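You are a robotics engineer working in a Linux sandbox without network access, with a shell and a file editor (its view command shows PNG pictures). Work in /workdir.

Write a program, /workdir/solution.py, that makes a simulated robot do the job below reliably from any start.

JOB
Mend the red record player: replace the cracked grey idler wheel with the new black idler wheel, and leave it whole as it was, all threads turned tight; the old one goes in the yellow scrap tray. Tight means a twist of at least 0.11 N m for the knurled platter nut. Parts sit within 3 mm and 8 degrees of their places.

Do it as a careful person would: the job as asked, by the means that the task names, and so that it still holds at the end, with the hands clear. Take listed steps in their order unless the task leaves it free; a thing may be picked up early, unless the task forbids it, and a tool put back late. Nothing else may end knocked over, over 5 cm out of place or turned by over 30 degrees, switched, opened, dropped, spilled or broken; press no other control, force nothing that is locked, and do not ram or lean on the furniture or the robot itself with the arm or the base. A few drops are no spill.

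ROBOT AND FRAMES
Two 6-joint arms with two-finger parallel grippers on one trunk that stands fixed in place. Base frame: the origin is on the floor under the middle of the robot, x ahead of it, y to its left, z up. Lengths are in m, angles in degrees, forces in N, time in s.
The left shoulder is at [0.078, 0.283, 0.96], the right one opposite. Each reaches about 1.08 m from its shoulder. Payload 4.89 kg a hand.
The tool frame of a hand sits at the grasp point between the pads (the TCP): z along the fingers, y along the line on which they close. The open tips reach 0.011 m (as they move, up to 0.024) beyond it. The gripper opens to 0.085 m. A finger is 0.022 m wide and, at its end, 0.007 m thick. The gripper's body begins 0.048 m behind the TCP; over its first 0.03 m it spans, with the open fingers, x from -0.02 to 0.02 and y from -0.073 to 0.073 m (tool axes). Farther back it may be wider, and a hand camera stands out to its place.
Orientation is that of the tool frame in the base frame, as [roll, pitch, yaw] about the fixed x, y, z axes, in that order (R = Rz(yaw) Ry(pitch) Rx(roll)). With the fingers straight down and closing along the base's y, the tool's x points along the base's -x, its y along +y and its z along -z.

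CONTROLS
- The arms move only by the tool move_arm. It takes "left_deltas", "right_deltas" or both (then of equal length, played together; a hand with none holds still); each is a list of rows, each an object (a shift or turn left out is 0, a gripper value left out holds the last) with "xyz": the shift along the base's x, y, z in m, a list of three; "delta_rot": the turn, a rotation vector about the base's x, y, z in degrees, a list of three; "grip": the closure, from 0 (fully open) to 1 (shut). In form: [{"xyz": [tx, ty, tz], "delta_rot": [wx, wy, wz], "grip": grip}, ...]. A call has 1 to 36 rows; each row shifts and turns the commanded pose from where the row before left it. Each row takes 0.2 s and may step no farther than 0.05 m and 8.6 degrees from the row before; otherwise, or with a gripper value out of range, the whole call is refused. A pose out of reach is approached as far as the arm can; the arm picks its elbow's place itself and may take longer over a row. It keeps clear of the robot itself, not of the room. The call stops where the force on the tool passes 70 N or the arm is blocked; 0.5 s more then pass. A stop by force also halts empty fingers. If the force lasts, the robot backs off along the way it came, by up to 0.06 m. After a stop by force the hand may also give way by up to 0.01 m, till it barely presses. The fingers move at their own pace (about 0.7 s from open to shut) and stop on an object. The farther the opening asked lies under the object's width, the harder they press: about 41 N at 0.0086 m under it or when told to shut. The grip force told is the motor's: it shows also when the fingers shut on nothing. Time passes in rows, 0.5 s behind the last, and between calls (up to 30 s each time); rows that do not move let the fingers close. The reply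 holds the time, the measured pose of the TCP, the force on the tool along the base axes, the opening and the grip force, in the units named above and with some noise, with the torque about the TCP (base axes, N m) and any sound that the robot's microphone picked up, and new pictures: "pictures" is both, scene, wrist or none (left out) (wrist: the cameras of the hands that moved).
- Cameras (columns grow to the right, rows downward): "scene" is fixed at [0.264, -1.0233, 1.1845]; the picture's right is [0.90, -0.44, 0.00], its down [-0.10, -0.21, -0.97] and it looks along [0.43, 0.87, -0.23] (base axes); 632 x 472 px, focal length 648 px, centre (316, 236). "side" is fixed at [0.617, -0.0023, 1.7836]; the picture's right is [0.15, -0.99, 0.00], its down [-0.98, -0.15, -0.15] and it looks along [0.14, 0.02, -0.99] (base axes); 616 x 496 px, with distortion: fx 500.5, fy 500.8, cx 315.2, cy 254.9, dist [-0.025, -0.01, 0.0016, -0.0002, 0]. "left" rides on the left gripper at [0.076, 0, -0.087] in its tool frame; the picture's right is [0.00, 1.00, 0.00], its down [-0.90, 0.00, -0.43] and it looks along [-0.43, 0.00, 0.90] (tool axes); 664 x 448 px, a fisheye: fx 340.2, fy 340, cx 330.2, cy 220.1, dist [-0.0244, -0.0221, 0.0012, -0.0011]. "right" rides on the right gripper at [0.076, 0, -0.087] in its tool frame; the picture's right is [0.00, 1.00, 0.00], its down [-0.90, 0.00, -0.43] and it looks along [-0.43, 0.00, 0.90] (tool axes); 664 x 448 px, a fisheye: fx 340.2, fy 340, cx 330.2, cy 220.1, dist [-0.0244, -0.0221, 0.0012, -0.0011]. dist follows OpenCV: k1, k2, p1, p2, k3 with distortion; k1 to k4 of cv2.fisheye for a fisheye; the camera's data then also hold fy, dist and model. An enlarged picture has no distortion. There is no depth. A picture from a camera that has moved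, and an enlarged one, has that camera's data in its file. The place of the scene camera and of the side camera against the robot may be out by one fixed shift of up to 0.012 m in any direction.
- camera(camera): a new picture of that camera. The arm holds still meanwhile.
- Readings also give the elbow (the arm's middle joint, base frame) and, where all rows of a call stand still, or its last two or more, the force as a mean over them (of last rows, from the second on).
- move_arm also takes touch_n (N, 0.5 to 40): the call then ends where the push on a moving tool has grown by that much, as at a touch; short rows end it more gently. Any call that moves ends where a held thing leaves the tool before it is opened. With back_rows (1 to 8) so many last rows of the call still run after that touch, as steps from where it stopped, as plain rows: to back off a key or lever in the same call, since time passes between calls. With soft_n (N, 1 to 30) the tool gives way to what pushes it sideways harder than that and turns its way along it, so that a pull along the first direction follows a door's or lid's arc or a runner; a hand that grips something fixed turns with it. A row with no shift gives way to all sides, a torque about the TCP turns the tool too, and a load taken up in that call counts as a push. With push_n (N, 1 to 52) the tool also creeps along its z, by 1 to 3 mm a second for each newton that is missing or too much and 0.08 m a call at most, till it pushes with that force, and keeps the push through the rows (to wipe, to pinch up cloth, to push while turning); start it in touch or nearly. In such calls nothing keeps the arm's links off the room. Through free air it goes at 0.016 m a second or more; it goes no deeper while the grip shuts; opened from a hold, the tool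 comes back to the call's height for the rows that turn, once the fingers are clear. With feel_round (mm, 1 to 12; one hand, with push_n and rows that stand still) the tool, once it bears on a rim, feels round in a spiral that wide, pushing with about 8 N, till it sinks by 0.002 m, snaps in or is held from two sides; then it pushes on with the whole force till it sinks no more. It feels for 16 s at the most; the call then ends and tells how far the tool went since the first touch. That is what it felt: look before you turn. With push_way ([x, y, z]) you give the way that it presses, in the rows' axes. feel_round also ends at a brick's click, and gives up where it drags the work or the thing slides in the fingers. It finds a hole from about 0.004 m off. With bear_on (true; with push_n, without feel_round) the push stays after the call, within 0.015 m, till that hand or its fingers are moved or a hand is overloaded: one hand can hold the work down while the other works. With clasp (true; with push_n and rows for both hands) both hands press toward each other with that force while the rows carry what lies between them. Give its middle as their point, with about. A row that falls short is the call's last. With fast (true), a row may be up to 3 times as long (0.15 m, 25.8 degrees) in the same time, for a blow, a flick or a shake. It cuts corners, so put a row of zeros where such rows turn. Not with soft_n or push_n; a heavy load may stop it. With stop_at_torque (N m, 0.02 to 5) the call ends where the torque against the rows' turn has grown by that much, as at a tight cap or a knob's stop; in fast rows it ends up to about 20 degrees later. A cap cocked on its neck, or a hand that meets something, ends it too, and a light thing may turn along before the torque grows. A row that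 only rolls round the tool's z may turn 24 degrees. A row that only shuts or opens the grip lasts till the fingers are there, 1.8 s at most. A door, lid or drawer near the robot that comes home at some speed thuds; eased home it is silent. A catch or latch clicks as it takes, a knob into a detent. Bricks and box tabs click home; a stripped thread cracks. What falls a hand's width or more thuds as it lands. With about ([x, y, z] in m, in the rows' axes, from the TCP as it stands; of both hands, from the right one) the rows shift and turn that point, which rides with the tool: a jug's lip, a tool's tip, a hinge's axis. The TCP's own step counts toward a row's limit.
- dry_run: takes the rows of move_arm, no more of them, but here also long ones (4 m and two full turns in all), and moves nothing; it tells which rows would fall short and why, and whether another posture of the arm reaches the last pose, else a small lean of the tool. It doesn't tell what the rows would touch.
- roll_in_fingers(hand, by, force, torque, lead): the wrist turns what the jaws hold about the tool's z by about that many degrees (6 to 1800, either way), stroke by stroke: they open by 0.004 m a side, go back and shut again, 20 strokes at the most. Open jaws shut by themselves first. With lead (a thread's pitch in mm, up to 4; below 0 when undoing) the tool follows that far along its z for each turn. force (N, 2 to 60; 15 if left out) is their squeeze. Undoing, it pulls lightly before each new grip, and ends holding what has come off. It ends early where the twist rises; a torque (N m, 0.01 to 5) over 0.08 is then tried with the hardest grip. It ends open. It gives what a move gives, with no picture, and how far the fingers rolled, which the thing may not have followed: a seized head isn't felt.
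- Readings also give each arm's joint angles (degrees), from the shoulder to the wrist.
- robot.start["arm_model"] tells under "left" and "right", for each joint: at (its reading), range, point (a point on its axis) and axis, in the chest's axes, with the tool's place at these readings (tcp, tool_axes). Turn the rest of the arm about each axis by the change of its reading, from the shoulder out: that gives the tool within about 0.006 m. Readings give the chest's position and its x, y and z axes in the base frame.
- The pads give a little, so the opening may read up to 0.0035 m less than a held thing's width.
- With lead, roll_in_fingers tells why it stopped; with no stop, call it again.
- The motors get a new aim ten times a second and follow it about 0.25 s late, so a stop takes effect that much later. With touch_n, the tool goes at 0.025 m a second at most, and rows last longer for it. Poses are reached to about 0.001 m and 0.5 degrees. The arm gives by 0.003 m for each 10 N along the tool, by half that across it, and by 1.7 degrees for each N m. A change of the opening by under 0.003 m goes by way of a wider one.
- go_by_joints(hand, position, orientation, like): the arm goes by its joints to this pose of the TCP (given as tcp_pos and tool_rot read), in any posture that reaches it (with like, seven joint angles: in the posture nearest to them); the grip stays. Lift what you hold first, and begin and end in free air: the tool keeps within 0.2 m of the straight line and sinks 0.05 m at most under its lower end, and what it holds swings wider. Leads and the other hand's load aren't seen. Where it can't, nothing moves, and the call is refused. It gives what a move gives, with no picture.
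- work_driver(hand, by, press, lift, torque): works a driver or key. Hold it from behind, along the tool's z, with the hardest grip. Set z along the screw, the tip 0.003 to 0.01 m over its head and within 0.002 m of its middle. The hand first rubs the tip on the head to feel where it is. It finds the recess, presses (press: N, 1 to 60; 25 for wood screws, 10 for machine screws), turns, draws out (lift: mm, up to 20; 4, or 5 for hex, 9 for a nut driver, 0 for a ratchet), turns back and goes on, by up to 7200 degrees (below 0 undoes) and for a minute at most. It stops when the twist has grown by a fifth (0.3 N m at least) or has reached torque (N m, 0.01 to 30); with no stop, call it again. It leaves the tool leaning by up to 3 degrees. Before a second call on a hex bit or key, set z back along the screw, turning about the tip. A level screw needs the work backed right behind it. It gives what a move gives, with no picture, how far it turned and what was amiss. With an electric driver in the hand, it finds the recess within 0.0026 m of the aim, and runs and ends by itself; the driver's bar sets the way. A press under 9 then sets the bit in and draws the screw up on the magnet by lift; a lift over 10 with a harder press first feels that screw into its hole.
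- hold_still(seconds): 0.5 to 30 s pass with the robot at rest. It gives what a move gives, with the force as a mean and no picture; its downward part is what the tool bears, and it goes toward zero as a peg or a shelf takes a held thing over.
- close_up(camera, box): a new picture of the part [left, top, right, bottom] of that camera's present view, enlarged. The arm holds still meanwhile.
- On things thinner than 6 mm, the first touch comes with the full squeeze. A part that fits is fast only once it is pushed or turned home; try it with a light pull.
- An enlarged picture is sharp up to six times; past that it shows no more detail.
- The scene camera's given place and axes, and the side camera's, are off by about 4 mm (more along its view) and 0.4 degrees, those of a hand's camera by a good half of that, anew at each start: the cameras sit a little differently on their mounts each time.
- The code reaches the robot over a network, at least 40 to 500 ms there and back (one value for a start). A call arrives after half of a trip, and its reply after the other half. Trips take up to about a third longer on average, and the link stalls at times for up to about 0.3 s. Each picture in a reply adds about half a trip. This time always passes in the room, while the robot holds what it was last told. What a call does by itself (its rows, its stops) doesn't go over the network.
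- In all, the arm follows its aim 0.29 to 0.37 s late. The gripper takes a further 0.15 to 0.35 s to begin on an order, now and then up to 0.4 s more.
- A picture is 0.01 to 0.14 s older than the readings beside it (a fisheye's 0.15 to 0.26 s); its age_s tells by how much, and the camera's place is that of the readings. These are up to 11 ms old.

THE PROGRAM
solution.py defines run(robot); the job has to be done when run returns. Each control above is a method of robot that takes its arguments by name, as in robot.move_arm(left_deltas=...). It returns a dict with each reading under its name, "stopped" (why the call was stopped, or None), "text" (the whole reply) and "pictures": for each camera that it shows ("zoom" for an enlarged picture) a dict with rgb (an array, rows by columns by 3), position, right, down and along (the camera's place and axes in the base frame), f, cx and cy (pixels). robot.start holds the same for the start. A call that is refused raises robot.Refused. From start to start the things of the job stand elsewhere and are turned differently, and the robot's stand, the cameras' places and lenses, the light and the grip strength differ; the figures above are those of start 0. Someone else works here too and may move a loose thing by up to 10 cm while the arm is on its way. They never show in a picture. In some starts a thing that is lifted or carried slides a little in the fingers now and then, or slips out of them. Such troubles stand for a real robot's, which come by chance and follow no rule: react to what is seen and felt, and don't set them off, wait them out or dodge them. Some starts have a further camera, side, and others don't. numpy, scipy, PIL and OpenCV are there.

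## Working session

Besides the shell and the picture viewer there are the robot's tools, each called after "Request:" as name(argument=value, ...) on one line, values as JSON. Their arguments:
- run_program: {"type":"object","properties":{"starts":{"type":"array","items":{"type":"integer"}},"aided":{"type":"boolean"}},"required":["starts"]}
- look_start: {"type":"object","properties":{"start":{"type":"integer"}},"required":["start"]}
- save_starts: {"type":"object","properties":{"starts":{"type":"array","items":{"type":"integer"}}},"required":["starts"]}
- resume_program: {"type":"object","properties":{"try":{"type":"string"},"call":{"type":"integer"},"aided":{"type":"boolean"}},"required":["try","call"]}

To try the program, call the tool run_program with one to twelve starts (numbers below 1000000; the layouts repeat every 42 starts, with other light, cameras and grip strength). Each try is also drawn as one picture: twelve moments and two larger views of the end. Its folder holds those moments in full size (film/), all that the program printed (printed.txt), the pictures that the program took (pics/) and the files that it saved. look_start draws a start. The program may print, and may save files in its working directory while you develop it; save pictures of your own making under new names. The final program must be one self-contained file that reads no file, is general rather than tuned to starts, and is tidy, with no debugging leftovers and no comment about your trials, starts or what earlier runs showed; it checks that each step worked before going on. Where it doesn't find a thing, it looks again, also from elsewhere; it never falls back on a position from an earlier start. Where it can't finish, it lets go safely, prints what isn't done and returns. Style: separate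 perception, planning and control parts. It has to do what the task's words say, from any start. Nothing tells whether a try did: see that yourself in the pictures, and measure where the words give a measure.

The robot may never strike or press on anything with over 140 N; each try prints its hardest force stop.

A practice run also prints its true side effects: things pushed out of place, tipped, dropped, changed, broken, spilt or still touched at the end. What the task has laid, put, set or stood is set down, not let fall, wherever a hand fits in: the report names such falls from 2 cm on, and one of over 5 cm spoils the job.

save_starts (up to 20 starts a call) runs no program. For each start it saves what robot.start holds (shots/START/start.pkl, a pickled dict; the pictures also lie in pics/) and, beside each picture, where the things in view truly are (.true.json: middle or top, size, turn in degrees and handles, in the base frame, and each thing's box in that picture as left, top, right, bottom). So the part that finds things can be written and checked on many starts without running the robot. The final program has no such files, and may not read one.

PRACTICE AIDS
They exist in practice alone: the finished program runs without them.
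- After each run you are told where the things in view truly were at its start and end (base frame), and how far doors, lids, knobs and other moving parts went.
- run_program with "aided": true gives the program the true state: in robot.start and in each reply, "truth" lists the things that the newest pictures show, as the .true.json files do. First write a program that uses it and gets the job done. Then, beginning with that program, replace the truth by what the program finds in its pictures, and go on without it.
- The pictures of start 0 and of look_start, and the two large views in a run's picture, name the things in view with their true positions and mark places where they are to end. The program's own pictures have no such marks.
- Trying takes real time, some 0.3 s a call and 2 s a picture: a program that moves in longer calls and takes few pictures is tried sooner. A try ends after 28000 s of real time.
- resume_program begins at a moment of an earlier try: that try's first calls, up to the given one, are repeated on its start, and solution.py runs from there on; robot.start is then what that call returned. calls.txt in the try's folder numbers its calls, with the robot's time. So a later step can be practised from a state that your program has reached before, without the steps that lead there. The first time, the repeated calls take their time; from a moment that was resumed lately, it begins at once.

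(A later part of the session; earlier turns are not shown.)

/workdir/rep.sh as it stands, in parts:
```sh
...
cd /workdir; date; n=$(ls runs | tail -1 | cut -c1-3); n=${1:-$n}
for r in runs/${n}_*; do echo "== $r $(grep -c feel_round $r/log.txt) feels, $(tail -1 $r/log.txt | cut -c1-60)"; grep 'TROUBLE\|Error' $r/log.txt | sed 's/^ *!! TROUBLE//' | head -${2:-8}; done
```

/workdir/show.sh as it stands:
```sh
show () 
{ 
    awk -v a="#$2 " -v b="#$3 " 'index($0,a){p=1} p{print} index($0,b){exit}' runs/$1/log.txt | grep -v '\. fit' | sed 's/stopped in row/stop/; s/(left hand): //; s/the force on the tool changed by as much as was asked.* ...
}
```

Request:
run_program(starts=[0,5,2,12,18,23,27,9], aided=true)

```text
start 0: the program ran to its end; ended at 405 s after 177 calls; force stops 0; side effects: none; picture: runs/026_start0/film.png
truly, at the start (base frame, m): red record player middle [0.819, 0.198, 0.78], turned -48.0 degrees; black idler wheel middle [0.94, -0.222, 0.734], turned -83.0 degrees; record platter middle [0.798, 0.222, 0.802], turned -48.0 degrees; knurled platter nut middle [0.798, 0.222, 0.828], turned -48.0 degrees; player scrap top [0.696, -0.094, 0.734], turned -92.0 degrees; yellow scrap tray middle [0.696, -0.094, 0.744], turned -92.0 degrees; new spares board middle [0.841, -0.071, 0.734], turned -88.0 degrees
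truly, at the end (base frame, m): red record player middle [0.819, 0.198, 0.78], turned -48.0 degrees; black idler wheel middle [0.703, -0.216, 0.734], turned -78.0 degrees; record platter middle [0.907, 0.434, 0.748], turned -48.0 degrees; white idler cap middle [0.712, 0.43, 0.735], turned 69.0 degrees; knurled platter nut middle [0.665, 0.396, 0.736], turned -4.0 degrees; cracked grey idler wheel middle [0.795, 0.163, 0.787], turned -48.0 degrees; player scrap top [0.696, -0.094, 0.734], turned -92.0 degrees
Stopped: the idler cap is not where it was. Not done: flip; lay the grey idler wheel in the scrap tray; put on the black idler wheel; press on the idler cap; put on the platter; start the platter nut on its thread; turn the platter nut tight.

start 5: the program ran to its end; ended at 442 s after 205 calls; force stops 0; side effects: none; picture: runs/026_start5/film.png
truly, at the start (base frame, m): red record player middle [0.818, 0.167, 0.78], turned -80.0 degrees; black idler wheel middle [0.956, -0.163, 0.742], turned -101.0 degrees; record platter middle [0.812, 0.199, 0.802], turned -80.0 degrees; knurled platter nut middle [0.812, 0.199, 0.828], turned -80.0 degrees; player scrap top [0.732, -0.154, 0.734], turned -111.0 degrees; yellow scrap tray middle [0.732, -0.154, 0.744], turned -111.0 degrees
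truly, at the end (base frame, m): red record player middle [0.818, 0.167, 0.78], turned -80.0 degrees; black idler wheel middle [0.833, -0.048, 0.734], turned -81.0 degrees; record platter middle [0.795, 0.408, 0.748], turned -80.0 degrees; white idler cap middle [0.664, 0.061, 0.735], turned 80.0 degrees; knurled platter nut middle [0.678, 0.349, 0.736], turned 65.0 degrees; cracked grey idler wheel middle [0.779, 0.151, 0.787], turned -80.0 degrees; player scrap top [0.732, -0.154, 0.734], turned -111.0 degrees; yellow scrap tray middle [0.732, -0.154, 0.744], turned -111.0 degrees
Stopped: the idler cap is not where it was. Not done: flip; lay the grey idler wheel in the scrap tray; put on the black idler wheel; press on the idler cap; put on the platter; start the platter nut on its thread; turn the platter nut tight.

start 2: the program ran to its end; ended at 542 s after 255 calls; force stops 0; side effects: none; picture: runs/026_start2/film.png
truly, at the start (base frame, m): red record player middle [0.877, 0.137, 0.78], turned -46.0 degrees; black idler wheel middle [0.967, -0.117, 0.734], turned -116.0 degrees; record platter middle [0.855, 0.16, 0.802], turned -46.0 degrees; knurled platter nut middle [0.855, 0.16, 0.828], turned -46.0 degrees; player scrap top [0.767, -0.233, 0.734], turned -113.0 degrees; yellow scrap tray middle [0.767, -0.233, 0.744], turned -113.0 degrees
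truly, at the end (base frame, m): red record player middle [0.877, 0.137, 0.78], turned -46.0 degrees; black idler wheel middle [0.835, -0.049, 0.734], turned -110.0 degrees; record platter middle [0.774, 0.383, 0.748], turned -46.0 degrees; white idler cap middle [0.836, 0.564, 0.735], turned 171.0 degrees; knurled platter nut middle [0.715, 0.01, 0.736], turned -32.0 degrees; cracked grey idler wheel middle [0.854, 0.102, 0.787], turned -46.0 degrees; player scrap top [0.767, -0.233, 0.734], turned -113.0 degrees; yellow scrap tray middle [0.767, -0.233, 0.744], turned -113.0 degrees
Stopped: the idler cap could not be turned over. Not done: flip; lay the grey idler wheel in the scrap tray; put on the black idler wheel; press on the idler cap; put on the platter; start the platter nut on its thread; turn the platter nut tight.

start 12: the program ran to its end; ended at 266 s after 130 calls; force stops 0; side effects: none; picture: runs/026_start12/film.png
truly, at the start (base frame, m): red record player middle [0.797, 0.117, 0.78], turned -72.0 degrees; black idler wheel middle [0.928, -0.092, 0.734], turned 10.0 degrees; record platter middle [0.787, 0.147, 0.802], turned -72.0 degrees; knurled platter nut middle [0.787, 0.147, 0.828], turned -72.0 degrees; player scrap top [0.704, -0.202, 0.734], turned -64.0 degrees; yellow scrap tray middle [0.704, -0.202, 0.744], turned -64.0 degrees
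truly, at the end (base frame, m): red record player middle [0.797, 0.117, 0.78], turned -72.0 degrees; black idler wheel middle [0.799, -0.095, 0.734], turned 12.0 degrees; record platter middle [0.862, 0.427, 0.748], turned -78.0 degrees; white idler cap middle [0.761, 0.095, 0.797], turned -72.0 degrees; knurled platter nut middle [0.678, 0.385, 0.736], turned 34.0 degrees; cracked grey idler wheel middle [0.761, 0.095, 0.787], turned -72.0 degrees; player scrap top [0.704, -0.202, 0.734], turned -64.0 degrees; yellow scrap tray middle [0.704, -0.202, 0.744], turned -64.0 degrees
Stopped: the platter lies where no hand can take it. Not done: take off the platter; take off the idler cap; flip; lay the grey idler wheel in the scrap tray; put on the black idler wheel; press on the idler cap; put on the platter; start the platter nut on its thread; turn the platter nut tight.

start 18: the program ran to its end; ended at 519 s after 229 calls; force stops 0; side effects: none; picture: runs/026_start18/film.png
truly, at the start (base frame, m): red record player middle [0.869, 0.094, 0.78], turned -96.0 degrees; black idler wheel middle [1.04, -0.162, 0.734], turned 163.0 degrees; record platter middle [0.872, 0.126, 0.802], turned -96.0 degrees; knurled platter nut middle [0.872, 0.126, 0.828], turned -96.0 degrees; player scrap top [0.772, -0.241, 0.734], turned -102.0 degrees; yellow scrap tray middle [0.772, -0.241, 0.744], turned -102.0 degrees
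truly, at the end (base frame, m): red record player middle [0.869, 0.094, 0.78], turned -96.0 degrees; black idler wheel middle [0.797, -0.108, 0.734], turned 171.0 degrees; record platter middle [0.772, 0.432, 0.748], turned -96.0 degrees; white idler cap middle [0.711, 0.147, 0.735], turned -79.0 degrees; knurled platter nut middle [0.727, 0.265, 0.736], turned -13.0 degrees; cracked grey idler wheel middle [0.827, 0.089, 0.787], turned -96.0 degrees; player scrap top [0.772, -0.241, 0.734], turned -102.0 degrees; yellow scrap tray middle [0.772, -0.241, 0.744], turned -102.0 degrees
Stopped: the idler cap could not be turned over. Not done: flip; lay the grey idler wheel in the scrap tray; put on the black idler wheel; press on the idler cap; put on the platter; start the platter nut on its thread; turn the platter nut tight.

start 23: the program ran to its end; ended at 704 s after 298 calls; force stops 0; side effects: none; picture: runs/026_start23/film.png
truly, at the start (base frame, m): red record player middle [0.88, 0.127, 0.78], turned -101.0 degrees; black idler wheel middle [0.992, -0.092, 0.734], turned 179.0 degrees; record platter middle [0.886, 0.158, 0.802], turned -101.0 degrees; knurled platter nut middle [0.886, 0.158, 0.828], turned -101.0 degrees; player scrap top [0.779, -0.18, 0.734], turned -67.0 degrees; yellow scrap tray middle [0.779, -0.18, 0.744], turned -67.0 degrees
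truly, at the end (base frame, m): red record player middle [0.879, 0.127, 0.78], turned -101.0 degrees; black idler wheel middle [0.837, 0.126, 0.787], turned -173.0 degrees; record platter middle [0.885, 0.158, 0.802], turned -101.0 degrees; knurled platter nut middle [0.885, 0.158, 0.828], turned 39.0 degrees; cracked grey idler wheel middle [0.785, -0.184, 0.738], turned -130.0 degrees; player scrap top [0.779, -0.18, 0.734], turned -67.0 degrees; yellow scrap tray middle [0.779, -0.18, 0.744], turned -67.0 degrees

start 27: the program ran to its end; ended at 368 s after 128 calls; force stops 0; side effects: none; picture: runs/026_start27/film.png
truly, at the start (base frame, m): red record player middle [0.913, 0.291, 0.78], turned -79.0 degrees; black idler wheel middle [1.021, -0.122, 0.743], turned 71.0 degrees; record platter middle [0.906, 0.322, 0.802], turned -79.0 degrees; knurled platter nut middle [0.906, 0.322, 0.828], turned -79.0 degrees; player scrap top [0.79, -0.038, 0.734], turned -98.0 degrees; yellow scrap tray middle [0.79, -0.038, 0.744], turned -98.0 degrees
truly, at the end (base frame, m): red record player middle [0.913, 0.291, 0.78], turned -79.0 degrees; black idler wheel middle [0.895, 0.061, 0.734], turned 83.0 degrees; record platter middle [0.887, 0.322, 0.823], turned -79.0 degrees; knurled platter nut middle [0.824, 0.552, 0.736], turned 154.0 degrees; cracked grey idler wheel middle [0.874, 0.274, 0.787], turned -79.0 degrees; player scrap top [0.79, -0.038, 0.734], turned -98.0 degrees
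Stopped: the left hand has no way to get there. Not done: take off the platter; take off the idler cap; flip; lay the grey idler wheel in the scrap tray; put on the black idler wheel; press on the idler cap; put on the platter; start the platter nut on its thread; turn the platter nut tight.

start 9: the program ran to its end; ended at 472 s after 215 calls; force stops 0; side effects: none; picture: runs/026_start9/film.png
truly, at the start (base frame, m): red record player middle [0.809, 0.158, 0.78], turned -124.0 degrees; black idler wheel middle [0.855, -0.193, 0.743], turned -100.0 degrees; record platter middle [0.827, 0.184, 0.802], turned -124.0 degrees; knurled platter nut middle [0.827, 0.184, 0.828], turned -124.0 degrees; player scrap top [0.708, -0.129, 0.734], turned -117.0 degrees; yellow scrap tray middle [0.708, -0.129, 0.744], turned -117.0 degrees
truly, at the end (base frame, m): red record player middle [0.809, 0.158, 0.78], turned -124.0 degrees; black idler wheel middle [0.769, 0.173, 0.787], turned -105.0 degrees; record platter middle [0.895, 0.396, 0.748], turned -124.0 degrees; white idler cap middle [0.719, 0.296, 0.735], turned 101.0 degrees; knurled platter nut middle [0.666, 0.275, 0.736], turned 129.0 degrees; cracked grey idler wheel middle [0.71, -0.13, 0.738], turned -130.0 degrees; player scrap top [0.708, -0.129, 0.734], turned -117.0 degrees; yellow scrap tray middle [0.708, -0.129, 0.744], turned -117.0 degrees
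Stopped: the idler cap is not where it was. Not done: press on the idler cap; put on the platter; start the platter nut on its thread; turn the platter nut tight.
```

```bash
cd /workdir && . ./show.sh; for s in 0 5 2 12 18 23 27 9; do echo "== $s"; grep "TROUBLE\|HARNESS\|leant" runs/026_start$s/log.txt | sed 's/^ *//; s/!! TROUBLE the //' | cut -c1-60 | tr '\n' ';'; echo; done; awk '/HARNESS FLIP idler cap/{p=1} p{print}' runs/026_start0/log.txt | grep -v '\. fit' | sed 's/stopped in row/stop/; s/(left hand).*//' | cut -c1-150 | head -75
```

```text
== 0
HARNESS FLIP platter nut;HARNESS END;HARNESS FLIP idler cap;idler cap could not be turned over @call 142;HARNESS FLIP idler cap;idler cap is not where it was @call 145;HARNESS FLIP idler cap;fingers did not shut on the idler cap @call 157;HARNESS FLIP idler cap;idler cap is not where it was @call 163;HARNESS FLIP idler cap;idler cap is not where it was @call 169;HARNESS FLIP idler cap;idler cap is not where it was @call 175;
== 5
HARNESS FLIP platter nut;HARNESS END;HARNESS FLIP idler cap;idler cap could not be turned over @call 143;HARNESS FLIP idler cap;idler cap is not where it was @call 146;HARNESS FLIP idler cap;idler cap is not where it was @call 152;HARNESS FLIP idler cap;idler cap lay upside down @call 180;HARNESS FLIP idler cap;idler cap could not be turned over @call 200;HARNESS FLIP idler cap;idler cap is not where it was @call 203;
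== 2
HARNESS FLIP platter nut;HARNESS END;HARNESS FLIP idler cap;#138 t297 l 25  F[845.8 495.1 791.3] y95 t28 f [-1.0, -1.0, ;left arm was stopped on its way @call 138;HARNESS FLIP idler cap;idler cap could not be turned over @call 163;HARNESS FLIP idler cap;idler cap lay upside down @call 188;HARNESS FLIP idler cap;idler cap could not be turned over @call 208;HARNESS FLIP idler cap;idler cap lay upside down @call 233;HARNESS FLIP idler cap;idler cap could not be turned over @call 253;
== 12
HARNESS FLIP platter nut;HARNESS END;platter slipped out of the fingers @call 110;platter is not where it was @call 116;platter lies where no hand can take it @call 120;platter lies where no hand can take it @call 123;platter lies where no hand can take it @call 126;platter lies where no hand can take it @call 129;
== 18
HARNESS FLIP platter nut;left arm fell short of its goal @call 95;HARNESS FLIP platter nut;HARNESS END;HARNESS FLIP idler cap;idler cap could not be turned over @call 157;HARNESS FLIP idler cap;idler cap could not be turned over @call 171;HARNESS FLIP idler cap;idler cap could not be turned over @call 185;HARNESS FLIP idler cap;idler cap could not be turned over @call 199;HARNESS FLIP idler cap;idler cap could not be turned over @call 213;HARNESS FLIP idler cap;idler cap could not be turned over @call 227;
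== 23
HARNESS FLIP platter nut;HARNESS END;HARNESS FLIP idler cap;HARNESS END;idler cap could not be turned over @call 191;platter nut lay upside down @call 241;
== 27
HARNESS FLIP platter nut;HARNESS END;left hand has no way to get there @call 108;left hand has no way to get there @call 109;left hand has no way to get there @call 110;left hand has no way to get there @call 111;left hand has no way to get there @call 112;left hand has no way to get there @call 113;left hand has no way to get there @call 114;left hand has no way to get there @call 115;left hand has no way to get there @call 116;left hand has no way to get there @call 117;left hand has no way to get there @call 118;left hand has no way to get there @call 119;
== 9
HARNESS FLIP platter nut;HARNESS END;HARNESS FLIP idler cap;HARNESS END;idler cap is not where it was @call 177;fingers did not shut on the idler cap @call 189;idler cap is not where it was @call 195;idler cap is not where it was @call 201;idler cap is not where it was @call 207;idler cap is not where it was @call 213;
HARNESS FLIP idler cap
> take idler cap
 > bring_within_reach idler cap
 > pick left idler cap .
  > approach left idler cap .
   #124 t296 l 4  F[713.7  83.  791. ] y43 t0 f [0.0, -0.1, 0.3] tz -0.02 gap 30.1  
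   > look_closely left idler cap P[714.1  83.3 739.7] t0.0
    #125 close_up {'camera': 'left', 'box': [284, 196, 378, 290]}
       T white idler cap [0.715, 0.084, 0.735] [0.73, 0.74]
    = follow_part P[713.9  83.6 740.5] t0.5
   = look_closely P[714.2  83.9 739.7] t0.0
   #126 t298 l 4  F[713.4  83.2 769. ] y43 t0 f [0.3, 0.0, 1.0] tz 0.0 gap 29.6  
   #127 t300 l 5 {'touch_n': 4.0} F[713.6  83.1 756.6] y43 t0 f [0.5, -1.1, 0.7] tz 0.02 gap 29.6  
  = approach P[714.2  83.9 739.7] t0.0
  #128 t302 l 2  F[713.5  83.1 756.7] y43 t0 f [0.3, -0.2, -0.3] tz 0.0 gap 15.9  
 = pick P[714.2  83.9 739.7] t0.0
> turn_over
 > set_down left F[713.2 443.3 756.7] y43 t0
  #129 t308 l 24  F[713.6 444.2 769. ] y42 t0 f [0.5, -0.5, -0.2] tz 0.03 gap 15.9  
  #130 t311 l 12 {'touch_n': 3.0} F[713.2 443.6 756.5] y42 t0 f [-0.1, -0.4, 0.7] tz -0.01 gap 15.9 stop 11 
  #131 t312 l 1  F[713.2 443.6 756.5] y42 t0 f [0.6, 0.4, 0.3] tz 0.01 gap 30.0  
  #132 t314 l 2  F[714.5 444.1 791.4] y42 t0 f [0.2, 0.5, -0.4] tz 0.01 gap 30.0  
 #133 t319 l 23  F[713.2 452.4 775.3] y-88 t35 f [0.0, 0.1, 1.2] tz 0.03 gap 29.7  
 #134 t322 l 8 {'touch_n': 4.0} F[713.1 452.5 755.6] y-88 t35 f [-0.5, -0.3, 0.4] tz -0.01 gap 30.1  
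 #135 t323 l 2  F[713.4 452.6 756.2] y-88 t35 f [-0.3, -0.1, 1.0] tz -0.02 gap 15.9  
 #136 t329 l 25  F[714.7 423.2 758.6] y-88 t55 f [0.3, 0.1, 1.3] tz -0.03 gap 15.9  
 #137 t331 l 6 {'touch_n': 3.0} F[714.7 423.2 757.3] y-88 t55 f [-0.6, 0.3, 0.3] tz -0.01 gap 15.9 stop 3 
 #138 t332 l 1  F[714.3 422.4 757.3] y-88 t55 f [0.3, 0.4, 1.1] tz -0.01 gap 21.6  
 #139 t337 l 22  F[714.1 460.5 760. ] y-88 t35 f [0.2, 0.3, 0.7] tz -0.01 gap 21.6  
 #140 t338 l 2 {'touch_n': 4.0} F[714.2 460.5 756. ] y-88 t35 f [0.4, 0.3, 0.1] tz -0.01 gap 21.6  
 #141 t340 l 2  F[714.2 460.6 756. ] y-88 t35 f [0.4, 0.4, 0.3] tz 0.0 gap 0.2  
 #142 t342 l 1  F[714.2 460.6 756. ] y-88 t35 f [0.1, 0.2, 0.3] tz -0.01 gap 30.0  
 !! TROUBLE the idler cap could not be turned over @call 142
> free_hands
 #143 t343 l 2  F[712.9 460.7 775.5] y-88 t35 f [1.6, 0.1, -0.1] tz -0.01 gap 30.0  
HARNESS FLIP idler cap
> take idler cap
 > bring_within_reach idler cap
 > pick left idler cap .
  > approach left idler cap .
   #144 t349 l 25  F[713.7 443.5 791.2] y42 t0 f [-0.2, 0.7, 0.8] tz -0.03 gap 30.0  
   > look_closely left idler cap P[714.  444.3 739.7] t0.0
    #145 close_up {'camera': 'left', 'box': [284, 196, 379, 291]}
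       T white idler cap [0.712, 0.43, 0.735] [0.73, 0.74]
    = follow_part None
   !! TROUBLE the idler cap is not where it was @call 145
> free_hands
 #146 t351 l 2  F[714.1 442.3 812. ] y42 t0 f [0.0, -0.7, 0.4] tz -0.02 gap 30.0  
HARNESS FLIP idler cap
> take idler cap
 > bring_within_reach idler cap
  > search idler cap
   > look_at left [714.  444.3 729.7] 0.3
    #147 t354 l 11  F[731.1 444.1 937. ] y2 t0 f [0.4, 0.4, 0.8] tz -0.04 gap 85.1  
    #148 camera {'camera': 'left'}
   = look_at .
   > identify left . idler cap [0.7442, 0.7907]
    = spot_candidates [P[709.5 428.9 744.2] t0.0, P[739.6 672.8 790.7] t0.0, P[972.6 294.8 790.7] t0.0]
    #149 close_up {'camera': 'left', 'box': [282, 106, 342, 166]}
       T white idler cap [0.712, 0.43, 0.735] [0.73, 0.74]
    = recognise_part P[707.6 429.8 753.6] t8.3
   = identify P[707.6 429.8 753.6] t8.3
 > pick left idler cap .
  > approach left idler cap .
   #150 t360 l 11  F[700.1 429.1 800.8] y43 t8 f [0.3, -0.4, 0.2] tz 0.01 gap 29.9  
   > look_closely left idler cap P[708.4 429.7 749.7] t8.3
    #151 close_up {'camera': 'left', 'box': [285, 198, 379, 292]}
       T white idler cap [0.712, 0.43, 0.735] [0.73, 0.74]
    = follow_part P[707.7 427.5 744.9] t9.9
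   = look_closely P[705.6 426.1 748.7] t0.0
   #152 t362 l 7  F[704.8 426.8 800. ] y43 t0 f [-1.3, 0.0, 0.0] tz 0.0 gap 29.9  
   > look_closely left idler cap P[705.6 426.1 748.7] t0.0
    #153 close_up {'camera': 'left', 'box': [281, 195, 376, 289]}
       T white idler cap [0.712, 0.43, 0.735] [0.73, 0.74]
    = follow_part P[708.1 427.4 745.3] t10.6
```

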